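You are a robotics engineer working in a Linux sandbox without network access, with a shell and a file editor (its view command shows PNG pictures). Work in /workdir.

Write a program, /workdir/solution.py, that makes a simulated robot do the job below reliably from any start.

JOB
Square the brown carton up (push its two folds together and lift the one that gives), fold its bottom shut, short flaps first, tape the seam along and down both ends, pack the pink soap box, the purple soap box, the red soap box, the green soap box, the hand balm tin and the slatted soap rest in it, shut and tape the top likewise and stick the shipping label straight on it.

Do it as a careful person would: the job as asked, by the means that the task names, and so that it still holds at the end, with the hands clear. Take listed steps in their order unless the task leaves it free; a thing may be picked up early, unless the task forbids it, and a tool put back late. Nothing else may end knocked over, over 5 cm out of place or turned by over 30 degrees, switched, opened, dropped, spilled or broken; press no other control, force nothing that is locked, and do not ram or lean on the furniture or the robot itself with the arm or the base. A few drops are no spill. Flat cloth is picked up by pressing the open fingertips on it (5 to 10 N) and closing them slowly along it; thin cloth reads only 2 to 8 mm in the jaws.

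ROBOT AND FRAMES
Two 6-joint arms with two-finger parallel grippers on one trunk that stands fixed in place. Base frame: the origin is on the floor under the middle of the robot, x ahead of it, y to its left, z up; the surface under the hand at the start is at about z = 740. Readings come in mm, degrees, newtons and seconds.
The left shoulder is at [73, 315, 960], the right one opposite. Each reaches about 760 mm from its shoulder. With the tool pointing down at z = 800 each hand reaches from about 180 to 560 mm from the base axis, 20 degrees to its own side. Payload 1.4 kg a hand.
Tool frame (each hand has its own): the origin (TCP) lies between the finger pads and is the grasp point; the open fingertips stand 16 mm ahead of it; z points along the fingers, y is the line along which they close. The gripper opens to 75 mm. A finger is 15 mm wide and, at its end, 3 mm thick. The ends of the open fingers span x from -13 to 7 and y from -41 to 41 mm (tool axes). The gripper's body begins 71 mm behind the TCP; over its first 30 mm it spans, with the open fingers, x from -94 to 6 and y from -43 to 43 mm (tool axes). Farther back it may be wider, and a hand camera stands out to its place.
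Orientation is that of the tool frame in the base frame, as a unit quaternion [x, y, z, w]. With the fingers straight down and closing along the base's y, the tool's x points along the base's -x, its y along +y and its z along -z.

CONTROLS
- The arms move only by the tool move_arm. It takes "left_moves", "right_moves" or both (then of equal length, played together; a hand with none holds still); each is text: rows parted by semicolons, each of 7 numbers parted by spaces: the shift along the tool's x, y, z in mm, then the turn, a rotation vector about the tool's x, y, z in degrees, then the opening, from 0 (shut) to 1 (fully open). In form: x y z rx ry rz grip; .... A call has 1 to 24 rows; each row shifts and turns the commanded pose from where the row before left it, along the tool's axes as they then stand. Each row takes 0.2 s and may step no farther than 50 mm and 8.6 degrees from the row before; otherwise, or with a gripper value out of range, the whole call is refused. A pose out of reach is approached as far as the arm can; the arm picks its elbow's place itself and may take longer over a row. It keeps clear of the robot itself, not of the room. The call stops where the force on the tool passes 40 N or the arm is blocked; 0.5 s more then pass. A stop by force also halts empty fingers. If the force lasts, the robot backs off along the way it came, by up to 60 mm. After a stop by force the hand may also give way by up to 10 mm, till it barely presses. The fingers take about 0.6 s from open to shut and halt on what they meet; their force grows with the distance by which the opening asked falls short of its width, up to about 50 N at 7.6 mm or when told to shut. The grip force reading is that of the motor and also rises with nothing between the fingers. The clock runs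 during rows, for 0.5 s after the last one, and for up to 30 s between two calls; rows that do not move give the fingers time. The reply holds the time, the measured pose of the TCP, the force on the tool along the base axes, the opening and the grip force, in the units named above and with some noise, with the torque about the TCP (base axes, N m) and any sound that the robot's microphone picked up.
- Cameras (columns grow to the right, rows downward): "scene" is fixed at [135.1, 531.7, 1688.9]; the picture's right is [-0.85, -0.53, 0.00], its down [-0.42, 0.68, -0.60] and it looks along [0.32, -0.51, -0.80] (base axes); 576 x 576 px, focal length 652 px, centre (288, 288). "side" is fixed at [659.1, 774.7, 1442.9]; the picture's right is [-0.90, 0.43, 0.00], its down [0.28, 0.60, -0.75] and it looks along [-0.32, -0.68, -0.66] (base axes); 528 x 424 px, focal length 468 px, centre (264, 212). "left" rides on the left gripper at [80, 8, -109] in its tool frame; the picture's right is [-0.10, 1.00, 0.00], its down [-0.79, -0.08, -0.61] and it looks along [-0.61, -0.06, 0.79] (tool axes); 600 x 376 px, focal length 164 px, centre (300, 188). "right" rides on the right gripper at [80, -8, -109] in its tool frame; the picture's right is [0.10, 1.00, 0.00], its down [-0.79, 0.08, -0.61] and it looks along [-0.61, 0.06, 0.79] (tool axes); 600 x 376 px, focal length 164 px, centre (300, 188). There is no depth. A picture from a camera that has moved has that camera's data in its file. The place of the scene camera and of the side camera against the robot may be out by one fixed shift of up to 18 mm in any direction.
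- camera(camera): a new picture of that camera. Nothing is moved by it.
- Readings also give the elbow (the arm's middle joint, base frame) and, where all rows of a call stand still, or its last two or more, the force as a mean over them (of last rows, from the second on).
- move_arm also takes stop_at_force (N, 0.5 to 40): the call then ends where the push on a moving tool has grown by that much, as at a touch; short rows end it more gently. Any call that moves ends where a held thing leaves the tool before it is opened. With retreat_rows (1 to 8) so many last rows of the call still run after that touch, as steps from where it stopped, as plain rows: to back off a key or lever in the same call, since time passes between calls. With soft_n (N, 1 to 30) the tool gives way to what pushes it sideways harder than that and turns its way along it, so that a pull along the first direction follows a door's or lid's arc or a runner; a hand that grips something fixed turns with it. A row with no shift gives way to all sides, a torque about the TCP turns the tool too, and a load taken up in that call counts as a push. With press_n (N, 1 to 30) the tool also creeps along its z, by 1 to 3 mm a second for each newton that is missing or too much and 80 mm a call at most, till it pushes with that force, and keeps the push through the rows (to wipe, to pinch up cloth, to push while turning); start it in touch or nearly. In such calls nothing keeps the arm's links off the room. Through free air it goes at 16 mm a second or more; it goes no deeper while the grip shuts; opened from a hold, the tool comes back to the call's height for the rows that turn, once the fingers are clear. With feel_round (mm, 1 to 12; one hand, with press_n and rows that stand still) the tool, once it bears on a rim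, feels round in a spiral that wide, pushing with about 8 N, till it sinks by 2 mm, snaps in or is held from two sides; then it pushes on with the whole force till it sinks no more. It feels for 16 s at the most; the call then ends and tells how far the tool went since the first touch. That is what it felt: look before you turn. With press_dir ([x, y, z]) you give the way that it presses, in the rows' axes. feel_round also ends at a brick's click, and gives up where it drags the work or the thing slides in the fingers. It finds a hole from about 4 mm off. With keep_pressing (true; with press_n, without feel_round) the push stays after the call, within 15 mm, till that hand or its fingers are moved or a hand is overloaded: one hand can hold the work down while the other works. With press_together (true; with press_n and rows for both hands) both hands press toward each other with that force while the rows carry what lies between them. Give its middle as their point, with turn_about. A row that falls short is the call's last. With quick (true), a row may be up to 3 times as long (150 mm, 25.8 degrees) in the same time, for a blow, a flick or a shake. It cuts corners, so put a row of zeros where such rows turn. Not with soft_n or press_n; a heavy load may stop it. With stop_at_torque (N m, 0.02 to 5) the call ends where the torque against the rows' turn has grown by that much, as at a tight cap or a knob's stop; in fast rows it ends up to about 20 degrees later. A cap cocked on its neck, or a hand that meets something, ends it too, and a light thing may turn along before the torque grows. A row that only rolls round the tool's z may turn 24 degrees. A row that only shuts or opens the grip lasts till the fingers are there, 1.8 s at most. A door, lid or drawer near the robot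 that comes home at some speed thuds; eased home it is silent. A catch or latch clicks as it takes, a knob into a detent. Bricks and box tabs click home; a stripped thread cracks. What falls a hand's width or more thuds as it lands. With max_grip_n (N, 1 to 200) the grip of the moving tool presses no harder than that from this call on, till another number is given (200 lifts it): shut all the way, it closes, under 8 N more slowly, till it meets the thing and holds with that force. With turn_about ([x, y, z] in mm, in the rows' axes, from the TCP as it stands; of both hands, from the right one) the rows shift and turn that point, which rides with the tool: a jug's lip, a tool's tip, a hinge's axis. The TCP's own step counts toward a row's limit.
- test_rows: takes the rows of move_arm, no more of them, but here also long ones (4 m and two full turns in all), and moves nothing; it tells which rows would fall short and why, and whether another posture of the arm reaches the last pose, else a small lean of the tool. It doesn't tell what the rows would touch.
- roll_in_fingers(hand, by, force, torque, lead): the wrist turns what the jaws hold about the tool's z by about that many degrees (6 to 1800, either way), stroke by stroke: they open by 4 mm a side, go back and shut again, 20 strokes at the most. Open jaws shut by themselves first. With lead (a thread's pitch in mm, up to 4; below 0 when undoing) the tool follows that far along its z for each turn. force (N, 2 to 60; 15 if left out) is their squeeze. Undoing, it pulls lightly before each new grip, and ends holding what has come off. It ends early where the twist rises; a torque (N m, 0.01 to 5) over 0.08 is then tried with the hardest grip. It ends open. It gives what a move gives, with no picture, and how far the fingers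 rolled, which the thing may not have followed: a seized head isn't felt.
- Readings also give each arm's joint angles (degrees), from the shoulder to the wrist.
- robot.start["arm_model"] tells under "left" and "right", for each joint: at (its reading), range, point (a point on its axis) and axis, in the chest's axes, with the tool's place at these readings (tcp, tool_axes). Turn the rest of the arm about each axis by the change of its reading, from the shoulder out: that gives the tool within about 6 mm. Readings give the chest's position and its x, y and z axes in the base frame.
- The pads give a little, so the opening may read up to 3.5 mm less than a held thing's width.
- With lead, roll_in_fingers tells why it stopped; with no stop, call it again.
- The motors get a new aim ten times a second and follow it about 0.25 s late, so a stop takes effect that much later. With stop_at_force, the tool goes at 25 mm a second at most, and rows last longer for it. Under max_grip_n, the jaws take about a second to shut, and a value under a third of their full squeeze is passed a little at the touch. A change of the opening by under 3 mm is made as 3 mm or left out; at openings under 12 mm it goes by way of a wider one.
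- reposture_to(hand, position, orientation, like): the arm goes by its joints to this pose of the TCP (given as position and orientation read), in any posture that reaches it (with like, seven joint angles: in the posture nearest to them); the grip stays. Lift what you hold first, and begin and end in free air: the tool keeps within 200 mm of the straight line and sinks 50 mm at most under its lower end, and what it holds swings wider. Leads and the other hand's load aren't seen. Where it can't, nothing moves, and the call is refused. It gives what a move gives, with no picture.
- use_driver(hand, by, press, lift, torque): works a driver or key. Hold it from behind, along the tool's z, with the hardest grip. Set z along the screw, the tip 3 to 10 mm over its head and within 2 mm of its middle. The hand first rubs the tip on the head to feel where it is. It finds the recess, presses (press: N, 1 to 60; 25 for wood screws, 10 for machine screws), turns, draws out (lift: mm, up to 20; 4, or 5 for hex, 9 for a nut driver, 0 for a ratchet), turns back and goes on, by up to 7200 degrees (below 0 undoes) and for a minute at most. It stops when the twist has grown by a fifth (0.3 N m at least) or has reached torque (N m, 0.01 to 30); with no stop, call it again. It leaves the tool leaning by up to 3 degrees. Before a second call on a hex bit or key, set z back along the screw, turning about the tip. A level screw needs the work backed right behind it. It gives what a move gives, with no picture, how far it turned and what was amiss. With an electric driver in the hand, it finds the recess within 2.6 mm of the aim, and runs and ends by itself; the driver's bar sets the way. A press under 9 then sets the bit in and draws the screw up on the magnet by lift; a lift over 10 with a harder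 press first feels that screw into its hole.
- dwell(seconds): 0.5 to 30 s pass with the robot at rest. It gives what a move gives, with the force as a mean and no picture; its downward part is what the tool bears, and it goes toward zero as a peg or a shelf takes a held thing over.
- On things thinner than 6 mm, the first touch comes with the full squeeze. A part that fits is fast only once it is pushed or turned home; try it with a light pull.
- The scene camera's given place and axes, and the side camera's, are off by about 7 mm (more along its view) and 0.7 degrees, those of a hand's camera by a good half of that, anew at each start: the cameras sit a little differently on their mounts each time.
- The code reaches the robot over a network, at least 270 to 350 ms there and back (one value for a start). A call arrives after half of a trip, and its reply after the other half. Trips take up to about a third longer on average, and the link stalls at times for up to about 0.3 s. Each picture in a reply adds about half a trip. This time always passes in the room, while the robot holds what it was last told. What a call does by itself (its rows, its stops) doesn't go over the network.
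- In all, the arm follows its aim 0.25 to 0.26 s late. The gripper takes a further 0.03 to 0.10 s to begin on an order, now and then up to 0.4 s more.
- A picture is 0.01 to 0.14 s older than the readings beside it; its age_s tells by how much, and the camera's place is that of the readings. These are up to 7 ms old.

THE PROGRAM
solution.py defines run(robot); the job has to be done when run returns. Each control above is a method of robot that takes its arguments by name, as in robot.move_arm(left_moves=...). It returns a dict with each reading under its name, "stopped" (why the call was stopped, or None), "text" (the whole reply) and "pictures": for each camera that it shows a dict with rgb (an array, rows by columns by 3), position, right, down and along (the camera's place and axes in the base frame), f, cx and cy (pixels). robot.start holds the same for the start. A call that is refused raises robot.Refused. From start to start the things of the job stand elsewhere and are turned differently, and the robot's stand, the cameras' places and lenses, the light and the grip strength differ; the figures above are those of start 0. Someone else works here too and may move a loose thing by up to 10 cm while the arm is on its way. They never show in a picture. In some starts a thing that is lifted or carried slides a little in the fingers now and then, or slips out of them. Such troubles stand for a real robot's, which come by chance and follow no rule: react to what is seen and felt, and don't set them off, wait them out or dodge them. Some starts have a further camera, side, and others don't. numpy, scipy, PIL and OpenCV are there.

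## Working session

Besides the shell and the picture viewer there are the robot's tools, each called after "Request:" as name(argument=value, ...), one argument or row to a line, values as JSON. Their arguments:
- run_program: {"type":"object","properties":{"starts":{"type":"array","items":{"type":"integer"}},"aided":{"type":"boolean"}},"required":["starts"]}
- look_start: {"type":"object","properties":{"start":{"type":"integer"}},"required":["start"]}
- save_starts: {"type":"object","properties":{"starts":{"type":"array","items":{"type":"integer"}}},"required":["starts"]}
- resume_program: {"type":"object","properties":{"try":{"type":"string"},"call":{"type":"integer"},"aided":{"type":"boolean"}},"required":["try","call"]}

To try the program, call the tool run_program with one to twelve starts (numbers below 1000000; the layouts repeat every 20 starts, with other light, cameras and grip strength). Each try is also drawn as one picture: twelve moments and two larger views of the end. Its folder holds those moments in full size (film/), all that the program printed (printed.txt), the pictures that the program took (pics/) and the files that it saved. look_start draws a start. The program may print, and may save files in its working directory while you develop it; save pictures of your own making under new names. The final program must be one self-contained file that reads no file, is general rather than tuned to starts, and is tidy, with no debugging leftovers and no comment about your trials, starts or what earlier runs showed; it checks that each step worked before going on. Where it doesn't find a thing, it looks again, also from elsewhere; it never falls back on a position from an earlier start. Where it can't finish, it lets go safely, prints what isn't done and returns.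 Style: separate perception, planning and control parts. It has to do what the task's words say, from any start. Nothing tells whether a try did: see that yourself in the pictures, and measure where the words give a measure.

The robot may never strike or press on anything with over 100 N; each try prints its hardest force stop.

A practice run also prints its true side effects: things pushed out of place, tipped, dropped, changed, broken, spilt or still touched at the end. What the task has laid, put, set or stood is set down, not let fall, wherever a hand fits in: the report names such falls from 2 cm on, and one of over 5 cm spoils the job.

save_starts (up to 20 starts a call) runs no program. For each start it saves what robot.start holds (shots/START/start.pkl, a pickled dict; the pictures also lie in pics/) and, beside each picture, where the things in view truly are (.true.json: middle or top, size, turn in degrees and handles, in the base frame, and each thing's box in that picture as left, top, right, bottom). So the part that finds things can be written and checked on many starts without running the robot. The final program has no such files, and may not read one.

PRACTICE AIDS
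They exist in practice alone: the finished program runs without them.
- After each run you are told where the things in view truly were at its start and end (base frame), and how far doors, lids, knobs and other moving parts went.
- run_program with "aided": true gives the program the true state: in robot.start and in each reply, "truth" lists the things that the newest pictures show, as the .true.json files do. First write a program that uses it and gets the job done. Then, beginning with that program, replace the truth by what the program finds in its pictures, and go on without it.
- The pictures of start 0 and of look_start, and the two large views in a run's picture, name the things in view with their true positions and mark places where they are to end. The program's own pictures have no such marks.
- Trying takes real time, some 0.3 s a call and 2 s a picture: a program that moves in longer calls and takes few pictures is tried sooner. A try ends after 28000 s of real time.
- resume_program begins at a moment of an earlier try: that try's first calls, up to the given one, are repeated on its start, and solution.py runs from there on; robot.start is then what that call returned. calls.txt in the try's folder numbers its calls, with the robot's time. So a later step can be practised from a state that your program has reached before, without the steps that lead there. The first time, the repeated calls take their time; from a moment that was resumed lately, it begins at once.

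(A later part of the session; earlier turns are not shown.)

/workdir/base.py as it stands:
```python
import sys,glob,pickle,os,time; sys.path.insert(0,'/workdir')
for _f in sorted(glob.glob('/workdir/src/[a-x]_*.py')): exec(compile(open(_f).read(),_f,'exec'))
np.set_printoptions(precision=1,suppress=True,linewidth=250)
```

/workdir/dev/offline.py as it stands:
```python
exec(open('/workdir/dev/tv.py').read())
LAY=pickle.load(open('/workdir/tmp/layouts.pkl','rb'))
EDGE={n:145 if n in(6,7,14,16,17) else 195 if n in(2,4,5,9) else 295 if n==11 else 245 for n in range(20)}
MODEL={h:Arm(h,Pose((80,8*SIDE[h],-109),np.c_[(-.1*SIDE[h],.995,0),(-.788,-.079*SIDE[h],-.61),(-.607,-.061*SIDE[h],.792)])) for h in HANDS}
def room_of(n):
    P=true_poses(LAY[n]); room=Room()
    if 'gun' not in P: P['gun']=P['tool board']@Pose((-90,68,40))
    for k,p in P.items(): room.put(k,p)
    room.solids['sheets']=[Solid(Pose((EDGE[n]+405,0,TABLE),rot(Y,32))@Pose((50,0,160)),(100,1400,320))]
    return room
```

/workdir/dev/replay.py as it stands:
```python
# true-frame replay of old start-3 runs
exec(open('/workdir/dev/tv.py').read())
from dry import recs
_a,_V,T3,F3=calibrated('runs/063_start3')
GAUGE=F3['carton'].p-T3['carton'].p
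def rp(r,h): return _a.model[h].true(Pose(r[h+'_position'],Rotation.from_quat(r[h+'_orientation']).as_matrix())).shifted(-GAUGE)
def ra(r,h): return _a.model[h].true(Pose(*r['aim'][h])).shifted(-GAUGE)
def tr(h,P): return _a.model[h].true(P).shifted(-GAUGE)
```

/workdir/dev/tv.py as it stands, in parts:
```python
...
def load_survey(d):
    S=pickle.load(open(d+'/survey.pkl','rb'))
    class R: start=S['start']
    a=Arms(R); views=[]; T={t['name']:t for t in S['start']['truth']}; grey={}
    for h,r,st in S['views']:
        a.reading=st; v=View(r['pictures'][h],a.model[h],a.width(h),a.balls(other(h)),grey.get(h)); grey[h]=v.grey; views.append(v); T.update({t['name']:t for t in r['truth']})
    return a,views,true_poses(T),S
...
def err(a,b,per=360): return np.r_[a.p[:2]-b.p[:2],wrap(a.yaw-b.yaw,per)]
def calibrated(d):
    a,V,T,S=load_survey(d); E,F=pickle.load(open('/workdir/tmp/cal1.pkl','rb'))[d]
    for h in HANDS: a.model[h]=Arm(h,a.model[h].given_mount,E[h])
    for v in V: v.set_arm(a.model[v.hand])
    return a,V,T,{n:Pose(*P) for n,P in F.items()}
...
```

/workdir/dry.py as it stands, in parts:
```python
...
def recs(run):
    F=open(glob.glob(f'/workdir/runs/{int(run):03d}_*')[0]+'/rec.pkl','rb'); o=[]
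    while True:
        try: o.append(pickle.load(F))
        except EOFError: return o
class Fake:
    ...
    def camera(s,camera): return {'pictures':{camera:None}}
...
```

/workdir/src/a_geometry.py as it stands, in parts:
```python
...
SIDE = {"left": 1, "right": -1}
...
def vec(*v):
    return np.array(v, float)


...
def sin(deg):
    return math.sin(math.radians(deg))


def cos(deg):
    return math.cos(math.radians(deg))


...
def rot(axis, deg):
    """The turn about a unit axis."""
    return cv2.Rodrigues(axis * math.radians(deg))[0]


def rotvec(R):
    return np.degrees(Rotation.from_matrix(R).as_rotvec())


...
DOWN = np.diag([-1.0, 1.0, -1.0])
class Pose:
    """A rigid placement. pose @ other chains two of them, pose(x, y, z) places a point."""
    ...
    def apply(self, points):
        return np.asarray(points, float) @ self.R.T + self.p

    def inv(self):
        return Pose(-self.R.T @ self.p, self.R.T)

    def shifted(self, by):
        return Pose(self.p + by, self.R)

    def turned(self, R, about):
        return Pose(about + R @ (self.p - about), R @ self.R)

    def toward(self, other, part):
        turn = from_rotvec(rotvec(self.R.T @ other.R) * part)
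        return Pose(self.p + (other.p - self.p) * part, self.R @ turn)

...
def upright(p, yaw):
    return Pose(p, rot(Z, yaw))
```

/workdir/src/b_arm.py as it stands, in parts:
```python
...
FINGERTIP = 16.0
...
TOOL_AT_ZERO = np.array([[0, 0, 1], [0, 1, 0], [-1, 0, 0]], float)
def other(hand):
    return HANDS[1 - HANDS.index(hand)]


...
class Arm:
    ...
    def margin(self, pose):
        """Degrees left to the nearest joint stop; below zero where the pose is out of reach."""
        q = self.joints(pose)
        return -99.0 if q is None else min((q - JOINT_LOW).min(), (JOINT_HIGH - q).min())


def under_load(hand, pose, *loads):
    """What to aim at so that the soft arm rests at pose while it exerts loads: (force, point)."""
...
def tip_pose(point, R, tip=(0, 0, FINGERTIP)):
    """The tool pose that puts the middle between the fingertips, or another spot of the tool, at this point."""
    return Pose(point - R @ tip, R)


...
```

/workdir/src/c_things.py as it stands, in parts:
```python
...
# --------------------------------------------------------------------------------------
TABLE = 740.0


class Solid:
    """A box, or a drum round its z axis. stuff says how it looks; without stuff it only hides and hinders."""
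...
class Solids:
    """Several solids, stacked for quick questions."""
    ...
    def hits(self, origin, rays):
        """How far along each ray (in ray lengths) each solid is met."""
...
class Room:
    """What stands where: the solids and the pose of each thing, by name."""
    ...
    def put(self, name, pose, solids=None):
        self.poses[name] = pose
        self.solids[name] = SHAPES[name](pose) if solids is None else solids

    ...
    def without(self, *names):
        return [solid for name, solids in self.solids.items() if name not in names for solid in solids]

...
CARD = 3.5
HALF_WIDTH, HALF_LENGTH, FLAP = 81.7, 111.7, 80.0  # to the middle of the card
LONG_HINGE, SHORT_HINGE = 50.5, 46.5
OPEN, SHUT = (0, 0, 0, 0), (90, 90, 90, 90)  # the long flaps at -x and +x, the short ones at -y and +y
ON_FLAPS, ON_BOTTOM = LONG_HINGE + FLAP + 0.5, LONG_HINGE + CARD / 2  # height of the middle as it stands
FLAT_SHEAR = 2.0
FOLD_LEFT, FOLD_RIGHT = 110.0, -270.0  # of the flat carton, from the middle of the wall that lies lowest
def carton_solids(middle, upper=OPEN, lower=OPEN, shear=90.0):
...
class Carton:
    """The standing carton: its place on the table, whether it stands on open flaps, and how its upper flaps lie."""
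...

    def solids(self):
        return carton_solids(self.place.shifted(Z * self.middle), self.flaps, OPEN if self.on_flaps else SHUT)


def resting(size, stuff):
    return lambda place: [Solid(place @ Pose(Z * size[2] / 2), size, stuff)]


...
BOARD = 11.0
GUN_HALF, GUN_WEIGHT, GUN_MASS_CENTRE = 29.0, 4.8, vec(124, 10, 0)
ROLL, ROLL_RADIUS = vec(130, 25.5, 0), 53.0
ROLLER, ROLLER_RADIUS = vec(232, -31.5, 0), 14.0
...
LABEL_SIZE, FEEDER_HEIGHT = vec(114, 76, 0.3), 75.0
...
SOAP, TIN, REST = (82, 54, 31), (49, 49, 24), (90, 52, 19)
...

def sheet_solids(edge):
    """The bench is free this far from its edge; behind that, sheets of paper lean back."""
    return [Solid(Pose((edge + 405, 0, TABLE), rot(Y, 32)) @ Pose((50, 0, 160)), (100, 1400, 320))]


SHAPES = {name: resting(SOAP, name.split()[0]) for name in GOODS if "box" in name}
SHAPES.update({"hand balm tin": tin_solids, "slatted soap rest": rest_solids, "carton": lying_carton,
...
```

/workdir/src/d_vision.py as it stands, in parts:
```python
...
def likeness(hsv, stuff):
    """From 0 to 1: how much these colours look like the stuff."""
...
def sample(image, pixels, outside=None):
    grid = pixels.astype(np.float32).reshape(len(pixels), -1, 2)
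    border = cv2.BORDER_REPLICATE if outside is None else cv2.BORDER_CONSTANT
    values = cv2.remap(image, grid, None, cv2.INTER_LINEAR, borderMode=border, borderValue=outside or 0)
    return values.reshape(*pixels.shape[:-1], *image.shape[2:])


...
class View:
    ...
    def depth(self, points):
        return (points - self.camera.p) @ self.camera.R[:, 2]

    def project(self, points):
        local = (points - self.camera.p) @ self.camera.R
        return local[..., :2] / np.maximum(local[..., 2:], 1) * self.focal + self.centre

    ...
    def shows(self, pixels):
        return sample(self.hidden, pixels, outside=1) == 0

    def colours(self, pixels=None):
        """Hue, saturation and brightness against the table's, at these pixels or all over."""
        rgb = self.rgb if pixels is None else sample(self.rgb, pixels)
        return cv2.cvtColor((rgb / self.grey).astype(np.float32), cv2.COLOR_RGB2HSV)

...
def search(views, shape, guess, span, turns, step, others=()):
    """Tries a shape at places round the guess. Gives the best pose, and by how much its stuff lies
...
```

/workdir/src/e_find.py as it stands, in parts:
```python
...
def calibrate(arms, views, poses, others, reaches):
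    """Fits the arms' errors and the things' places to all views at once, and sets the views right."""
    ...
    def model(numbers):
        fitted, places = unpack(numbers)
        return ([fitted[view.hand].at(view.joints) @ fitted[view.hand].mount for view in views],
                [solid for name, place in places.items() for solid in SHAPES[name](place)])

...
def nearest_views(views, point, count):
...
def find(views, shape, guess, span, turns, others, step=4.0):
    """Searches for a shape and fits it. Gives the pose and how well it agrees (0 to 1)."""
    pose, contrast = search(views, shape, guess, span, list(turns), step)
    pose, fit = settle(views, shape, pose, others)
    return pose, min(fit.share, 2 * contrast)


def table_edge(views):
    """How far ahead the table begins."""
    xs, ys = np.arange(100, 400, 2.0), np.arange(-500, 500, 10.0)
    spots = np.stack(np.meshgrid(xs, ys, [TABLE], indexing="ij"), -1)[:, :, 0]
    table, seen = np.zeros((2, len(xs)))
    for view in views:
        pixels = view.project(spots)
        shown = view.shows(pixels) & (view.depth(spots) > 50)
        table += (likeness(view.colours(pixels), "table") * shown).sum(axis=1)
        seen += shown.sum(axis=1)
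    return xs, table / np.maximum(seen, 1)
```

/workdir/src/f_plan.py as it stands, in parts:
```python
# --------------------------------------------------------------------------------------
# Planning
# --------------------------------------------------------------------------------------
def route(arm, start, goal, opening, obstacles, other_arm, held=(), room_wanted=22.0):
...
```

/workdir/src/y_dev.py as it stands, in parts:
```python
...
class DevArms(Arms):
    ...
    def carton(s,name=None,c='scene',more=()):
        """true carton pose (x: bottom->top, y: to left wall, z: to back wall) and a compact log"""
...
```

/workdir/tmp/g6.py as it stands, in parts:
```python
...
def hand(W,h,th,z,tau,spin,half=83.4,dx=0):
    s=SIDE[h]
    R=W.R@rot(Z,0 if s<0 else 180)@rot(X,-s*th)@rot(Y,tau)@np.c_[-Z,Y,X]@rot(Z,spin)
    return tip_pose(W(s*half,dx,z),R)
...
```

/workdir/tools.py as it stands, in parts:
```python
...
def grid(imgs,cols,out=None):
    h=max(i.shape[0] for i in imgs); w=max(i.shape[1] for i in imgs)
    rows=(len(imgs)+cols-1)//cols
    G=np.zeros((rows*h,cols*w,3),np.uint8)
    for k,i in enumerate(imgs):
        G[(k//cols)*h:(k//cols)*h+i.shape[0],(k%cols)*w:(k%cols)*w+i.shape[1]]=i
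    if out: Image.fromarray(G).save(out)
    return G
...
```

```bash
cd /workdir; python3 - <<'EOF'
s=open('src/e_find.py').read()
a=s.index("def table_edge(")
s=s[:a]+'''def table_edge(views, others):
    """How far ahead the table begins."""
    xs, ys = np.arange(140, 400, 3.0), np.arange(-500, 500, 20.0)
    spots = np.array([(x, y, TABLE) for x in xs for y in ys])
    votes = np.zeros(len(spots))
    for view in views:
        pixels = view.project(spots)
        free = Solids(others).hits(view.camera.p, spots - view.camera.p).min(axis=0) > 1
        votes += (1 - 2 * likeness(view.colours(pixels), "table")[..., 0]) * (free & view.shows(pixels) & (view.depth(spots) > 50))
    return xs[np.cumsum(votes.reshape(len(xs), -1).sum(axis=1)).argmax()]


def find_thing(views, room, name, guess, span, turns, step=4.0):
    """Finds a thing of known shape, puts it into the room, and tells how sure that is (0 to 1)."""
    pose, sure = find(nearest_views(views, guess.p, 4), SHAPES[name], guess, span, turns,
                      room.without("table", name), step)
    room.put(name, pose)
    return sure


def map_bench(views, arms, room):
    """Finds the arms' errors and the things on the bench. Tells how sure the least sure finding is."""
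    others = room.without("table")
    guess = search(views[:1], lying_carton, upright((370, 50, TABLE), 0), 160, range(-20, 21, 4), 8)[0]
    fitted, poses, _ = calibrate(arms, views[:1], {"carton": guess}, others, (24, 16, 10, 6))
    fitted, poses, fit = calibrate(fitted, views, poses, others, (24, 16, 10, 6, 4, 3, 2))
    arms.update(fitted)
    room.put("carton", poses["carton"])
    sure = [fit.share,
            find_thing(views, room, "feeder", upright((470, -440, TABLE + BOARD + FEEDER_HEIGHT), 0), 200, range(-24, 25, 6), 6)]
    beside = upright((*room.poses["feeder"].p[:2], TABLE), room.poses["feeder"].yaw)
    sure += [find_thing(views, room, "gun", beside @ Pose((-120, 130, BOARD + GUN_HALF)), 130, range(-18, 19, 3)),
             find_thing(views, room, "tool board", beside @ Pose((-35, 62, 0)), 60, range(-6, 7, 3)),
             find_thing(views, room, "goods board", upright((420, 350, TABLE), 0), 190, range(-90, 90, 3), 6)]
    room.solids["goods"] = resting((315, 155, SOAP[2]), None)(room.poses["goods board"].shifted(Z * BOARD))
    room.solids["sheets"] = sheet_solids(table_edge(views, room.without("table")))
    return sure


'''
s=s.replace('likeness(view.colours(pixels), "table")[..., 0]','likeness(view.colours(pixels[:, None]), "table")[:, 0]')
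open('src/e_find.py','w').write(s)
EOF
cat > tmp/t1.py <<'EOF'
exec(open('/workdir/dev/tv.py').read())
EDGE={n:145 if n in(6,7,14,16,17) else 195 if n in(2,4,5,9) else 295 if n==11 else 245 for n in range(20)}
for d in sorted(glob.glob('runs/063_*')):
    a,V,T,S=load_survey(d); n=int(d.split('start')[1])%20; t0=time.time(); room=Room()
    sure=map_bench(V,a.model,room)
    print(d[9:],np.array(sure)*10,*[f"{k[:4]} {err(P,T[k],180)}" for k,P in room.poses.items() if k in T],round(room.solids['sheets'][0].pose(-50,0,-160)[0]-405-EDGE[n]),round(time.time()-t0))
EOF
python3 tmp/t1.py | sed 's/  */ /g; s/\[ /[/g'
```

```text
start21 [9.6 7.6 6.9 8.2 6.4] cart [-2.9 -1.2 -0.3] feed [-2.1 -2.3 -0.8] gun [-4.7 -2.5 1. ] tool [-2.8 -2.1 0.1] good [-2.3 -0.5 0.2] -9 3
start22 [9.5 6.5 7.2 6.5 4.7] cart [-2.8 -0.8 0.1] feed [-1.7 -1. -0.5] gun [-2.5 -0.5 1. ] tool [-1.2 -2.4 0.3] good [-1.6 -0.6 0.1] -7 3
start25 [9.4 5.9 6.4 7.2 4.7] cart [-2.9 -1. 0. ] feed [-0.3 -1. 0.6] gun [-3.4 -2.3 1.1] tool [-2.1 -2.7 0.5] good [-0.8 0.6 -0.4] -7 4
start26 [9.3 6.1 8.7 7. 6.2] cart [-2.2 -0.2 0.5] feed [-0.2 -2.1 -1.5] gun [1.3 -1.4 0.9] tool [-2.4 -3. -0.3] good [-7.1 1. 0.6] 43 4
start29 [9.4 6. 7.2 6.9 5.4] cart [-1.3 0.2 -0.1] feed [0.7 0.3 -0.2] gun [-1.3 2.5 -0.2] tool [1.3 -0.5 0.7] good [-3.3 1.1 0.5] -7 4
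start3 [9.4 6.3 7.1 7.6 5.2] cart [-2.6 0.2 -0.3] feed [-2.5 -0.6 -0.9] gun [-4.3 -1.6 0.5] tool [-2.3 -1.1 -0.3] good [-0.7 1.6 -0.2] -9 4
start31 [9.6 7. 5.9 8. 5.8] cart [-1.4 -0.1 -0.3] feed [1.2 -0.1 -0.8] gun [-1. -1.6 0.8] tool [1.1 -0.1 -0.1] good [0.6 1.9 0. ] -8 3
start34 [9.3 5.8 8.4 8.5 5.8] cart [-0.1 -1. 0.3] feed [3.2 -2.9 -0.1] gun [2.1 -2.8 1.6] tool [2.1 -3.1 0.8] good [-3.1 0.4 -0.1] 34 4
start36 [9. 6.6 7.9 7.2 5.4] cart [-2.9 -3.2 0.8] feed [1.7 -2.5 -1.2] gun [0.7 -4.6 1. ] tool [-0.2 -3.6 0.2] good [-10.2 0.9 0.5] 37 4
start37 [9.1 7.1 7.6 6.1 6.4] cart [-1.5 0.1 -0.2] feed [-2.5 -1.5 -0.2] gun [-3.4 -1.6 1.3] tool [-3.5 -1.5 0.2] good [-2.1 1.5 0.2] 64 5
start4 [9.6 6.3 6.1 6. 6. ] cart [-3. -0.4 -0. ] feed [-0.9 -1. -0.5] gun [-3.9 -1.2 -0. ] tool [-2.4 -2.2 -0.2] good [-1.1 1.6 -0.4] -7 4
start7 [9.1 7.3 8.1 8.4 6.7] cart [-2.2 -1.5 0. ] feed [-1.2 -1.7 -0.1] gun [-2.2 -2. 1.4] tool [-2. -2.4 0.2] good [-4.3 0.2 0.1] 40 3
```

```bash
cd /workdir; cat > tmp/t2.py <<'EOF'
exec(open('/workdir/dev/tv.py').read())
ims=[]
for d in ('runs/063_start37',):
    a,V,T,F=calibrated(d)
    for v in V[:12]:
        im=v.rgb.copy(); im[cv2.Canny(v.hidden*255,1,1)>0]=(255,255,0)
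        for x,c in((145,(0,255,0)),(195,(255,0,0))):
            P=np.array([(x,y,740) for y in range(-500,500,20)],float); P=P[v.depth(P)>50]
            for u in v.project(P): cv2.circle(im,tuple(np.int32(u)),2,c,-1)
        ims.append(cv2.resize(im,None,fx=.7,fy=.7))
grid(ims,3,'tmp/a.png')
EOF
python3 tmp/t2.py
```

```text
(no output)
```

View /workdir/tmp/a.png

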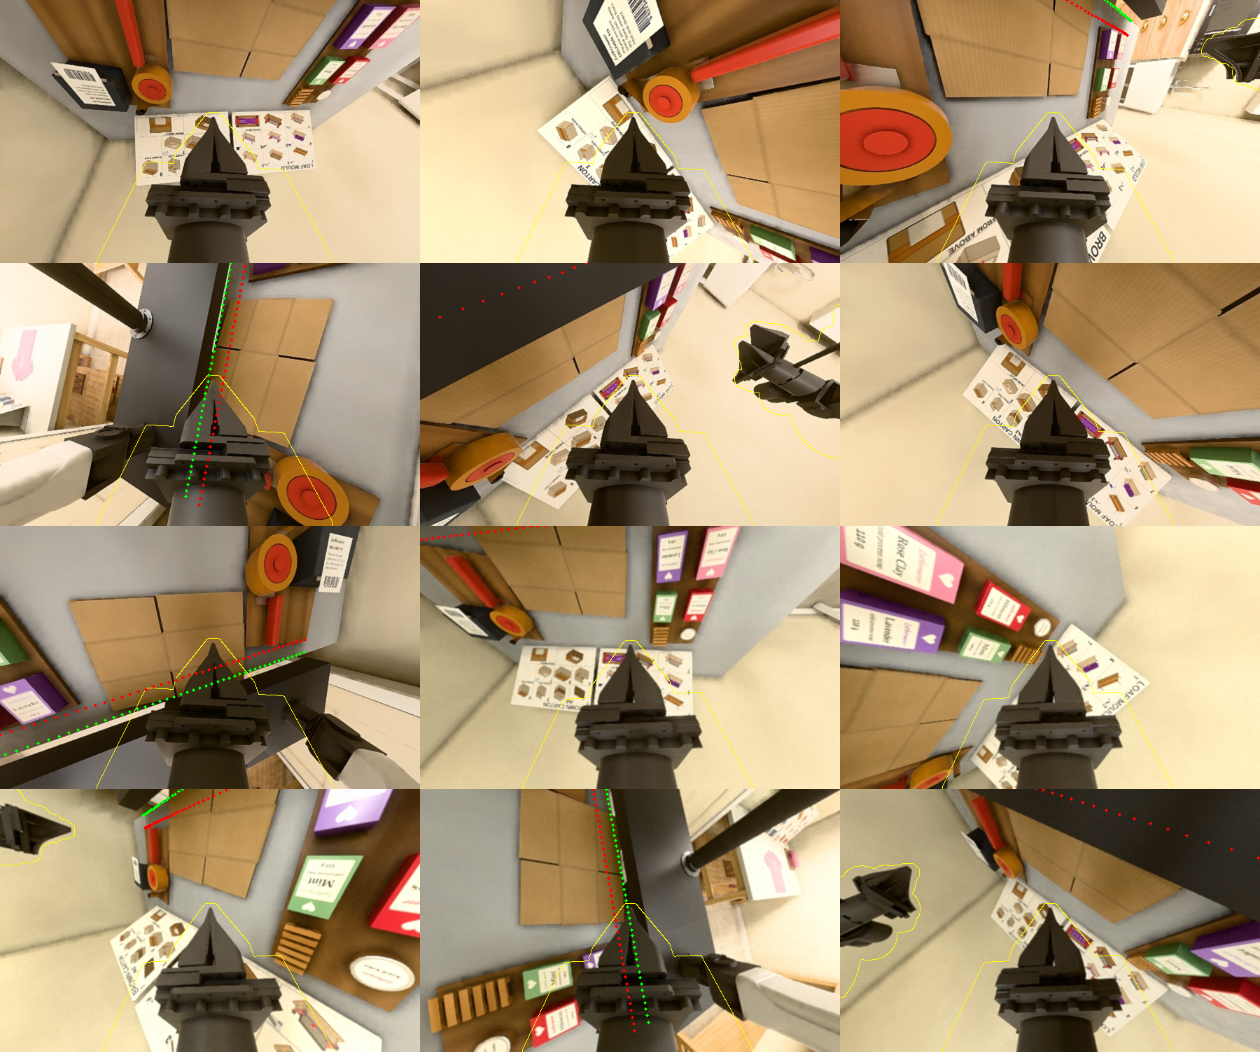

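```bash
cd /workdir; cat > tmp/t2.py <<'EOF'
exec(open('/workdir/dev/tv.py').read())
ims=[]
for d in sorted(glob.glob('runs/063_*')):
    a,V,T,S=load_survey(d); room=Room(); map_bench(V,a.model,room); O=Solids(room.without('table','sheets'))
    xs,ys=np.arange(800,380,-5.),np.arange(500,-500,-5.); P=np.array([(x,y,740) for x in xs for y in ys]); L=[];C=[]
    for v in V:
        u=v.project(P); ok=v.shows(u)&(v.depth(P)>50)&(O.hits(v.camera.p,P-v.camera.p).min(0)>1)
        C.append(np.where(ok[:,None],sample(v.rgb,u[:,None])[:,0]/v.grey,np.nan))
    import warnings; warnings.simplefilter('ignore')
    M=np.nan_to_num(np.nanmedian(C,0)).reshape(len(xs),len(ys),3); im=np.uint8(np.clip(M*150,0,255)); im=cv2.resize(im,None,fx=2,fy=2)
    for x in (550,600,650,700): im[int((800-x)/2.5),::6]=(255,0,0)
    cv2.putText(im,d[14:],(5,20),0,.6,(0,0,255),2); ims.append(im)
grid(ims,3,'tmp/a.png')
EOF
python3 tmp/t2.py
```

```text
(no output)
```

View /workdir/tmp/a.png

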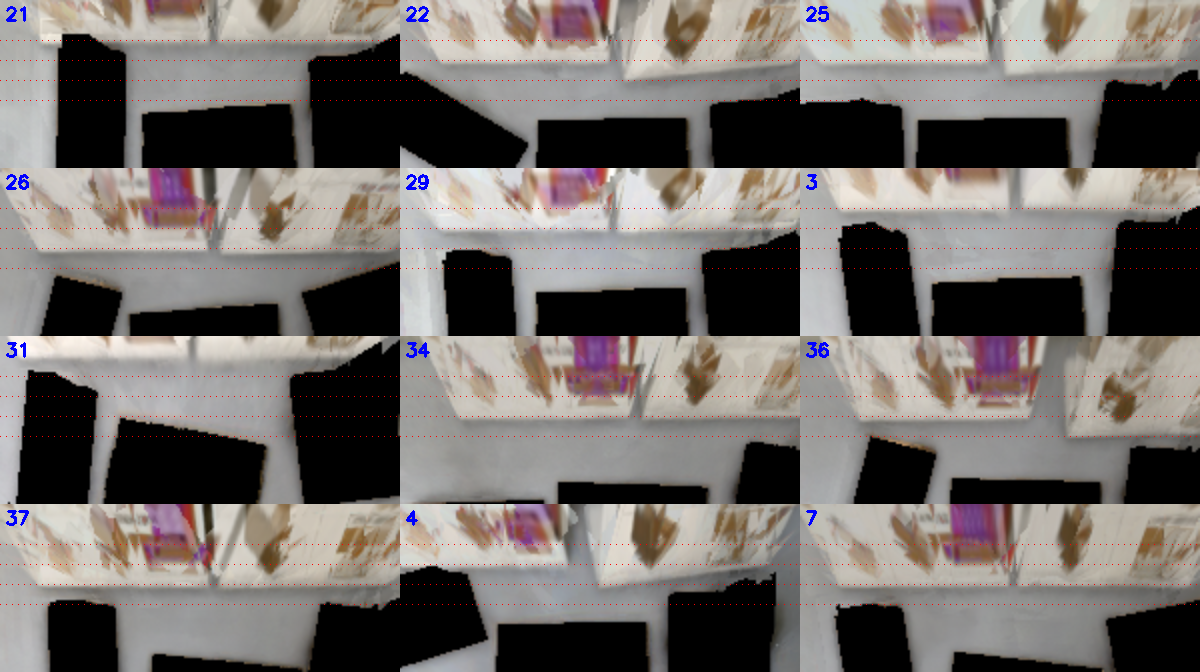

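```bash
cd /workdir; python3 - <<'EOF'
s=open('src/e_find.py').read()
a=s.index("def table_edge("); b=s.index("def find_thing(")
s=s[:a]+'''def find_sheets(views, others):
    """The sheets of paper that lean at the back of the bench, as one slab for each strip of the table."""
    xs, slabs = np.arange(480, 800, 4.0), []
    for middle in range(-420, 421, 70):
        spots = np.array([(x, middle + y, TABLE) for x in xs for y in (-24, -8, 8, 24)])
        shades = []
        for view in views:
            pixels = view.project(spots)
            seen = Solids(others).hits(view.camera.p, spots - view.camera.p).min(axis=0) > 1
            seen &= view.shows(pixels) & (view.depth(spots) > 50)
            shades.append(np.ma.array(view.colours(pixels[:, None])[:, 0, 2], mask=~seen).reshape(len(xs), -1))
        shade = np.ma.median(np.ma.hstack(shades), axis=1)
        rise = (shade[4:] - shade[:-4]).filled(0)
        if rise.max() > 0.12:
            foot = xs[np.argmax(rise > max(0.12, 0.5 * rise.max())) + 2]
            slabs.append(Solid(Pose((foot, middle, TABLE), rot(Y, SHEET_LEAN)) @ Pose((50, 0, 160)), (100, 110, 320)))
    return slabs


'''+s[b:]
s=s.replace('''sheet_solids(table_edge(views, room.without("table")))''','''find_sheets(views, room.without("table"))''')
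open('src/e_find.py','w').write(s)
s=open('src/c_things.py').read()
a=s.index("def sheet_solids("); b=s.index("SHAPES = {")
s=s[:a]+s[b:]
s=s.replace("TABLE = 740.0\n","TABLE = 740.0\nSHEET_LEAN = 32.0\n")
open('src/c_things.py','w').write(s)
EOF
cat > tmp/t1.py <<'EOF'
exec(open('/workdir/dev/tv.py').read())
for d in sorted(glob.glob('runs/063_*')):
    a,V,T,S=load_survey(d); t0=time.time(); room=Room()
    sure=map_bench(V,a.model,room)
    print(d[9:],[(int(s.pose.p[1]),int(s.pose(-50,0,-160)[0])) for s in room.solids['sheets']],round(time.time()-t0))
EOF
python3 tmp/t1.py | tr -d ' '
```

```text
start21[(-420,692),(-350,692),(-280,688),(-210,536),(-140,692),(-70,688),(0,692),(70,692),(140,692),(210,692),(280,708),(350,688)]4
start22[(-420,632),(-350,628),(-280,616),(-210,612),(-140,516),(-70,516),(0,511),(70,640),(140,640),(210,640),(280,640),(350,640),(420,592)]3
start25[(-420,628),(-350,628),(-280,624),(-210,620),(-140,499),(-70,612),(0,516),(70,640),(140,640),(210,640),(280,640),(350,636),(420,636)]4
start26[(-420,588),(-350,588),(-280,499),(-210,584),(-140,584),(-70,584),(0,592),(70,588),(140,588),(210,588),(280,516),(350,588),(420,604)]3
start29[(-420,644),(-350,640),(-280,596),(-210,640),(-140,511),(-70,511),(0,503),(70,503),(140,487),(210,640),(280,592),(350,640),(420,656)]4
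start3[(-420,680),(-350,676),(-280,688),(-210,692),(-140,692),(-70,696),(0,528),(70,692),(140,692),(210,688),(280,688),(350,688),(420,720)]4
start31[(-350,744),(-280,740),(-210,740),(-140,524),(-70,732),(0,568),(70,576),(140,740),(210,740),(280,740),(350,744),(420,740)]4
start34[(-420,596),(-350,592),(-280,592),(-210,592),(-140,592),(-70,596),(0,592),(70,592),(140,588),(210,588),(280,588),(350,592),(420,712)]3
start36[(-420,528),(-350,548),(-280,548),(-210,548),(-70,596),(0,588),(70,588),(140,588),(210,528),(280,588),(350,588)]3
start37[(-420,592),(-350,592),(-280,592),(-210,592),(-140,588),(-70,588),(0,592),(70,588),(140,588),(210,592),(280,592),(350,592),(420,600)]3
start4[(-420,656),(-350,636),(-280,628),(-210,616),(-140,608),(-70,600),(0,516),(70,511),(140,511),(210,640),(280,640),(350,640),(420,648)]3
start7[(-420,588),(-350,592),(-280,592),(-210,592),(-140,592),(-70,592),(0,592),(70,592),(140,592),(210,588),(280,552),(350,588),(420,608)]4
```

```bash
cd /workdir; python3 - <<'EOF'
s=open('src/e_find.py').read()
s=s.replace('''            seen = Solids(others).hits(view.camera.p, spots - view.camera.p).min(axis=0) > 1
            seen &= view.shows(pixels) & (view.depth(spots) > 50)
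''','''            seen = view.shows(pixels) & (view.depth(spots) > 50)
            for near in (0 * X, -25 * X, 25 * Y, -25 * Y):
                seen &= Solids(others).hits(view.camera.p, spots + near - view.camera.p).min(axis=0) > 1
''')
open('src/e_find.py','w').write(s)
EOF
python3 tmp/t1.py | tr -d ' ' | sed 's/(-\?[0-9]*,//g; s/)//g'
```

```text
start21[704,696,692,552,692,688,692,692,692,688,776,692,740]4
start22[632,624,616,612,604,596,644,640,640,640,640,640,648]4
start25[632,624,624,620,616,612,736,640,640,640,640,636,636]4
start26[588,588,584,584,584,584,592,588,588,588,588,588,604]5
start29[644,644,640,511,640,636,644,644,640,640,640,640,491]5
start3[724,752,688,692,692,696,556,692,692,688,692,696,716]4
start31[752,744,744,544,732,736,736,740,740,740,744,748]4
start34[596,592,592,592,592,596,592,592,588,588,588,592,712]4
start36[556,556,548,548,596,588,588,588,588,584,592]4
start37[588,592,592,592,588,588,592,588,588,592,592,596,612]4
start4[648,640,628,616,608,600,596,788,640,640,640,644,748]4
start7[588,592,592,592,592,592,592,592,592,588,592,588,612]4
```

```bash
cd /workdir; python3 - <<'EOF'
s=open('src/e_find.py').read()
s=s.replace('''        shade = np.ma.median(np.ma.hstack(shades), axis=1)
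        rise = (shade[4:] - shade[:-4]).filled(0)
''','''        shades = np.ma.hstack(shades)
        rises = shades[4:] - shades[:-4]
        rise = np.ma.median(rises, axis=1).filled(0) * (rises.count(axis=1) >= 10)
''')
open('src/e_find.py','w').write(s)
EOF
python3 tmp/t1.py | tr -d ' ' | sed 's/(-\?[0-9]*,//g; s/)//g'
```

```text
start21[692,692,692,692,692,688,692]5
start22[632,624,620,612,604,600,640,640,640,640,640,640]4
start25[664,636,620,620,612,640,640,640,640,636,636]4
start26[620,588,584,584,584,584,588,588,588,588,588,588]4
start29[652,640,640,640,636,640,640,640,640,648,640]4
start3[688,692,696,696,688,692,688,704]5
start31[740,732,740,740,756,760]5
start34[592,592,592,592,592,596,592,592,592,588,592,592]4
start36[564,560,548,548,596,588,588,588,584,596,592]4
start37[592,592,592,588,588,592,592,592,592]4
start4[628,608,600,596,640,640,640]4
start7[592,592,592,592,592,592,592,592,588,592,596]5
```

```bash
cd /workdir; cat > tmp/r1.py <<'EOF'
exec(open('/workdir/dev/replay.py').read())
W=upright((426.9,-26.5,740),65.4); I=W.inv()
FLIP=Pose((45,0,-4),rot(Y,-15)@np.diag([1.,-1,-1]))
def lam(L): return np.degrees(np.arctan2(-L.R[1,0],-L.R[2,0]))
last=None
for r in recs(59):
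    if r['n']>40: break
    G=I@rp(r,'right')@FLIP.inv(); A=I@ra(r,'right')@FLIP.inv()
    if last is not None and np.linalg.norm(A.p-last)<.5: continue
    last=A.p; Rd=I@Pose(r['right_position'],Rotation.from_quat(r['right_orientation']).as_matrix())@FLIP.inv()
    print(r['n'],G.apply(ROLLER),round(lam(G)),'aim',A.apply(ROLLER),round(lam(A)),'d',G.apply(ROLLER)-Rd.apply(ROLLER),round(_a.model['right'].margin(ra(r,'right'))),[l for l in r['text'].split('\n') if l.startswith('heard')])
EOF
python3 tmp/r1.py | sed 's/  */ /g; s/\[ /[/g; s/\[\]//'; ./lg 59 | grep true | sed 's/read.*true roller//' | tr '\n' ' '; grep -m3 -n "tape" runs/059_start3/printed.txt | cut -c1-300
```

```text
1 [-2. -152.5 64.3] -1 aim [8.6 -165.6 76. ] 2 d [-2.9 -2. -10.4] 32 
2 [-4. -130.5 62.4] -1 aim [8.6 -143.6 75.7] 2 d [-3.4 -2.2 -10.6] 34 
4 [-3. -124. 64.6] -2 aim [-4.5 -63.3 75.4] -12 d [-3.4 -2.3 -10.5] 29 ['heard: rip']
6 [-2. -124. 69.7] -2 aim [0.4 -71.6 83.1] -11 d [-3.3 -2.4 -10.5] 28 ['heard: rip']
7 [-1.7 -124.3 74. ] -2 aim [0.4 -71.5 88.2] -11 d [-3.3 -2.4 -10.5] 28 
8 [-1.5 -124.4 79.4] -2 aim [0.4 -71.5 93.3] -11 d [-3.2 -2.4 -10.5] 28 
9 [-1.4 -124.1 84.7] -2 aim [0.4 -71.5 98.3] -11 d [-3.2 -2.4 -10.5] 28 
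10 [0.9 -123.3 109. ] -2 aim [8. -114.2 117.6] -3 d [-3.1 -2.5 -10.6] 31 ['heard: rip']
12 [-0.9 -113.7 128.3] -2 aim [10.6 -125.3 139.8] 0 d [-3.3 -2.5 -10.6] 33 
13 [-7.5 -91.2 117.2] -4 aim [-5. -97.1 117.5] -3 d [-3.8 -2.6 -10.4] 35 ['heard: rip']
14 [-7.3 -25.3 115.4] 1 aim [-17. -18. 107.2] -1 d [-6.1 -4.5 -12.2] 44 ['heard: rip']
18 [-8.9 85.4 116.4] 43 aim [-17.2 98.4 98.3] 40 d [-10.9 -21.3 -10.5] 32 ['heard: rip, rip, rip, rip']
20 [-7. 117.5 110.6] 42 aim [-5.2 115.9 114.2] 42 d [-10.7 -23.2 -9.9] 33 ['heard: rip']
22 [-15.3 128.8 103.3] 42 aim [-0.6 123.5 120.5] 44 d [-10.6 -24.3 -8.7] 34 
24 [-12.9 123.6 91.6] 46 aim [-1.6 117.9 107.2] 47 d [-9.9 -24.6 -7.8] 31 
26 [-14.2 118.7 82.6] 47 aim [-16.5 91. 107.2] 53 d [-9.8 -24.6 -7.4] 29 ['heard: rip']
28 [-13.2 118.9 72.6] 48 aim [-20.6 85.6 100.2] 55 d [-9.7 -24.8 -7. ] 28 
30 [-13.3 118.9 64.2] 48 aim [-20.7 85.5 92.1] 55 d [-9.7 -24.9 -7. ] 27 ['heard: rip']
32 [-12.9 119.1 58.8] 48 aim [-20.8 85.4 86.1] 55 d [-9.7 -25. -7. ] 26 
34 [-13.1 118.9 53. ] 48 aim [-20.8 85.3 80. ] 55 d [-9.8 -25.1 -7. ] 26 ['heard: snap, rip']
36 [-10.4 120.7 57. ] 36 aim [-6.4 82.7 87.1] 43 d [-11.9 -22.9 -11.5] 27 ['heard: snap']
38 [-201. 157.9 112.6] 10 aim [-180.9 146.2 128.8] 13 d [-10.9 -10.9 -14.6] 20 
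[3] t1  [ -1.1 -127.3 64. [5] t2  [ -1.7 -126.8 65. [11] t3  [ 2.3 -125. 110. [19] t8  [ -3. 85.8 120.5]  [21] t9  [ -5.4 126.6 103.4]  [23] ta  [ -8.8 133.2 102.5]  [25] tb  [ -6.3 127.3 91.2]  [27] tc  [ -5.9 125.9 82.5]  [29] d30  [ -4.1 126.1 72.7]  [31] d38  [ -5.1 126.1 65. ]  [33] d44  [ -5.1 126.1 59. ]  [35] d50  [ -3.8 127.7 52.3]  [37] tf  [ -3.4 130.9 56.1]  [39] tg  [-193.6 162.7 116. 
```

```bash
cd /workdir; sed -i 's/@ Pose((50, 0, 160)), (100, 110, 320)))/@ Pose((50, 0, 160)), (100, 180, 320)))/' src/e_find.py
python3 - <<'EOF'
s=open('src/c_things.py').read()
s=s.replace('''OPEN, SHUT = (0, 0, 0, 0), (90, 90, 90, 90)  # the long flaps at -x and +x, the short ones at -y and +y
''','''NEAR, FAR, RIGHT, LEFT = range(4)  # the long flaps at -x and +x, the short ones at -y and +y
OPEN, SHUT = (0, 0, 0, 0), (90, 90, 90, 90)
''')
s=s.replace('''    def solids(self):
        return carton_solids(self.place''','''    def flap(self, which, angle):
        """An upper flap's frame: origin in the middle of its crease, x out of its outer face, z toward its edge."""
        out, height = (HALF_WIDTH, self.long_hinge) if which in (NEAR, FAR) else (HALF_LENGTH, self.short_hinge)
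        return self.place @ upright(height * Z, (180, 0, -90, 90)[which]) @ Pose(out * X, rot(Y, -angle))

    def solids(self):
        return carton_solids(self.place''')
open('src/c_things.py','w').write(s)
s=open('src/f_plan.py').read()
s=s.replace("# Planning\n","# Planning: ways through the room\n")
open('src/f_plan.py','w').write(s)
EOF
cat > src/g_poses.py <<'EOF'
# --------------------------------------------------------------------------------------
# Planning: how the hands take and push things
# --------------------------------------------------------------------------------------
FINGER_GIVE = 0.25  # mm for each newton by which a fingertip bends away unread
FOLD_OPENING = {"left": 0.0, "right": 50.0}
FOLD_TIP = {"left": vec(0, 0, FINGERTIP), "right": vec(0, -FOLD_OPENING["right"] / 2, FINGERTIP)}
FOLD_LEAN = {"left": 30.0, "right": 18.0}


def at_fold(place, hand, y, z, push=(0, 0, 0), lean=None):
    """A fingertip at a fold of the lying carton, leaning toward it. Of the right hand it is the outer one."""
    point = place(0, y, z)
    R = place.R @ rot(Y, -np.interp(z, (60, 160), (0, 8))) @ rot(X, -SIDE[hand] * (lean or FOLD_LEAN[hand])) @ DOWN
    return under_load(hand, tip_pose(point, R, FOLD_TIP[hand]), (place.R @ push, point))


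def right_fold(shear, below):
    """(y, z) of a point just below the fold that swings up as the carton opens."""
    return 3 - FOLD_LEFT - 160 * cos(shear), 160 * sin(shear) - below


def on_flat_carton(place, hand, z, push=0.0):
    """Both fingertips on the middle of the flat carton."""
    point = place(0, (FOLD_LEFT + FOLD_RIGHT) / 2, z)
    return under_load(hand, tip_pose(point, place.R @ DOWN), (-push * Z, point))


def tumble_poses(hand, tube, goal, pitch, skew, along):
    """A pinch on the lying tube's upper near flap that stands it up at goal: the tool's poses, step by step."""
    lying = Pose(Z * (HALF_WIDTH + CARD / 2))
    R = rot(Z, -SIDE[hand] * skew) @ rot(X, 90 * SIDE[hand]) @ TOOL_AT_ZERO
    hold = tip_pose(vec(-LONG_HINGE - 40, along, HALF_WIDTH), R)
    poses = [(tube @ lying @ hold).turned(tube.R @ rot(Y, pitch) @ tube.R.T, (tube @ lying)(-LONG_HINGE - 50, 0, HALF_WIDTH))]
    for tilt, lift in ((pitch + 4, 4), (30, 12), (45, 15), (60, 15), (75, 15), (92, 18), (92, 0)):
        height = ON_FLAPS * sin(tilt) + (HALF_WIDTH + CARD / 2) * abs(cos(min(tilt, 90))) + lift
        poses.append(tube.toward(goal, min(1, (tilt - pitch) / (90 - pitch))) @ Pose(height * Z, rot(Y, tilt)) @ hold)
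    return poses


def pinching(carton, which, angle, along, tilt, depth=35.0):
    """A pinch on a flap from its edge, this far along it, with the hand leaning toward that end."""
    flap = carton.flap(which, angle)
    return flap @ tip_pose(vec(0, along, FLAP - depth), rot(Z, -math.copysign(90, tilt)) @ rot(Y, -abs(tilt)) @ DOWN)


# The edge of a finger that can bear on a flap: the tip's two corners, then the hollow back up to the hand.
FINGER_EDGE = np.array([(7, 0, 16)] + [(np.interp(z, (-55, -52, -46, -36, -25, -12, 2, 16),
                                                  (-94, -76, -58, -41, -29, -21, -16, -13)), 0, z)
                                       for z in np.linspace(16, -55, 40)])
PUSH_TIP = vec(-3, 0, FINGERTIP)
SHORT_OF, LONG_OF = {"left": LEFT, "right": RIGHT}, {"left": FAR, "right": NEAR}


def against(flap, R, radius, gap):
    """The tool pose, turned as R, whose fingers bear on the flap's outer face with their tips this far from the crease."""
    edge = (FINGER_EDGE - PUSH_TIP) @ R.T @ flap.R
    nearest = edge[edge[:, 2] + radius <= FLAP + 1, 0].min()
    return tip_pose(flap(gap - nearest, 0, radius), R, PUSH_TIP)


def on_short_flap(carton, hand, angle, gap=0.0):
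    """The left hand comes with the back of its fingers down, so that it can go on to hold both flaps."""
    if hand == "left":
        R = rot(Y, -np.interp(angle, (30, 90), (25, 15))) @ rot(Z, 90) @ rot(Y, np.interp(angle, (20, 70), (30, 41)))
    else:
        R = rot(Z, 90) @ rot(Y, -np.interp(angle, (25, 90), (20, 50)))
    return against(carton.flap(SHORT_OF[hand], angle), carton.place.R @ R @ DOWN, 66, gap)


def on_long_flap(carton, hand, angle, gap=0.0):
    ahead = np.interp(angle, (20, 80), (20, 10)) if hand == "left" else 0
    lean = np.interp(angle, (30, 65), (29, 45))
    R = rot(Z, -90) @ rot(Y, -ahead) @ rot(X, -SIDE[hand] * lean) @ rot(Z, -SIDE[hand] * 90)
    return against(carton.flap(LONG_OF[hand], angle), carton.place.R @ R @ DOWN, 64, gap)


def across_short_flaps(carton, y, height, lean, pushes=(0, 0), x=-17.0):
    """The left fingers' backs as a bar: the tips at y on one short flap, the roots on the other."""
    R = carton.place.R @ rot(Y, -12) @ rot(Z, 90) @ rot(Y, lean) @ DOWN
    tip, root = (carton.place(x, y + back, carton.short_hinge + height) for back in (0, 106))
    return under_load("left", tip_pose(tip, R, (-13, 0, FINGERTIP)), (-pushes[0] * Z, tip), (-pushes[1] * Z, root))


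def far_flap_pinch(carton, angle):
    return pinching(carton, FAR, angle, -70, -40, 38)


def near_flap_pinch(carton, angle):
    return pinching(carton, NEAR, angle, -35, -30, 38)


def astride_seam(carton, height, push=0.0):
    """The left fingertips on both long flaps, toward the end where the tape arrives last."""
    point = carton.place(0, 55, carton.top + height)
    R = carton.place.R @ rot(X, -30) @ rot(Z, -90) @ DOWN
    return under_load("left", tip_pose(point, R, (7, 0, FINGERTIP)), (-push * Z, point))


def beside_seam(carton, height, push=0.0):
    """The left fingertips on one long flap, out of the gun's way."""
    point = carton.place(60, 30, carton.top + height)
    R = carton.place.R @ rot(Y, 35) @ rot(X, -10) @ rot(Z, -90) @ DOWN
    return under_load("left", tip_pose(point, R, (7, 0, FINGERTIP)), (-push * Z, point))


# The right hand's two holds on the gun's handle: the one that reaches it where it is kept, and the one for taping.
CARRY_HOLD = Pose((20, 0, -4), DOWN)
TAPING_HOLD = Pose((45, 0, -4), rot(Y, -15) @ np.diag([1.0, -1, -1]))
GUN_BALLS = np.array([(-45, 0, 0, 18), (-15, 0, 0, 18), (232, -31, 0, 30), (205, -15, 0, 34), (130, 25, 0, 36)]
                     + [(*(ROLL[:2] + 34 * vec(cos(a), sin(a))), z, 20) for a in range(0, 360, 45) for z in (-9, 9)], float)


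def with_gun(gun, hold, push=(0, 0, 0)):
    """What the right hand aims at to hold the gun in this pose, with the roller pushing."""
    return under_load("right", gun @ hold, (GUN_WEIGHT * Z, gun.apply(GUN_MASS_CENTRE)), (vec(*push), gun.apply(ROLLER)))


def gun_on(carton, y, height, tilt, x=0.0):
    """The gun head down, its roller across the seam at y and this high over the top, its handle tilted forward."""
    R = carton.place.R @ rot(X, -tilt) @ np.c_[-Z, -Y, -X]
    return Pose(carton.place(x, y, carton.top + height) - R @ ROLLER, R)


EOF
cat > tmp/r2.py <<'EOF'
exec(open('/workdir/dev/offline.py').read())
def twist_pose(W,hz,side,end,a,tilt,r=45,y=70):
    F=W@Pose((side*81.7,0,hz),rot(Y,-side*a))
    return F@tip_pose(vec(0,end*y,r),rot(Z,-end*90)@rot(Y,-tilt)@DOWN)
W=upright((376,0,740),-30); c=Carton(W,False)
for P,Q in ((twist_pose(W,c.long_hinge,1,-1,20,40,42),far_flap_pinch(c,20)),(twist_pose(W,c.long_hinge,-1,1,20,30,42,35),near_flap_pinch(c,20))): D=P.inv()@Q; print(D.p,rotvec(D.R))
EOF
python3 tmp/r2.py
```

```text
[0. 0. 0.] [0. 0. 0.]
[0. 0. 0.] [0. 0. 0.]
```

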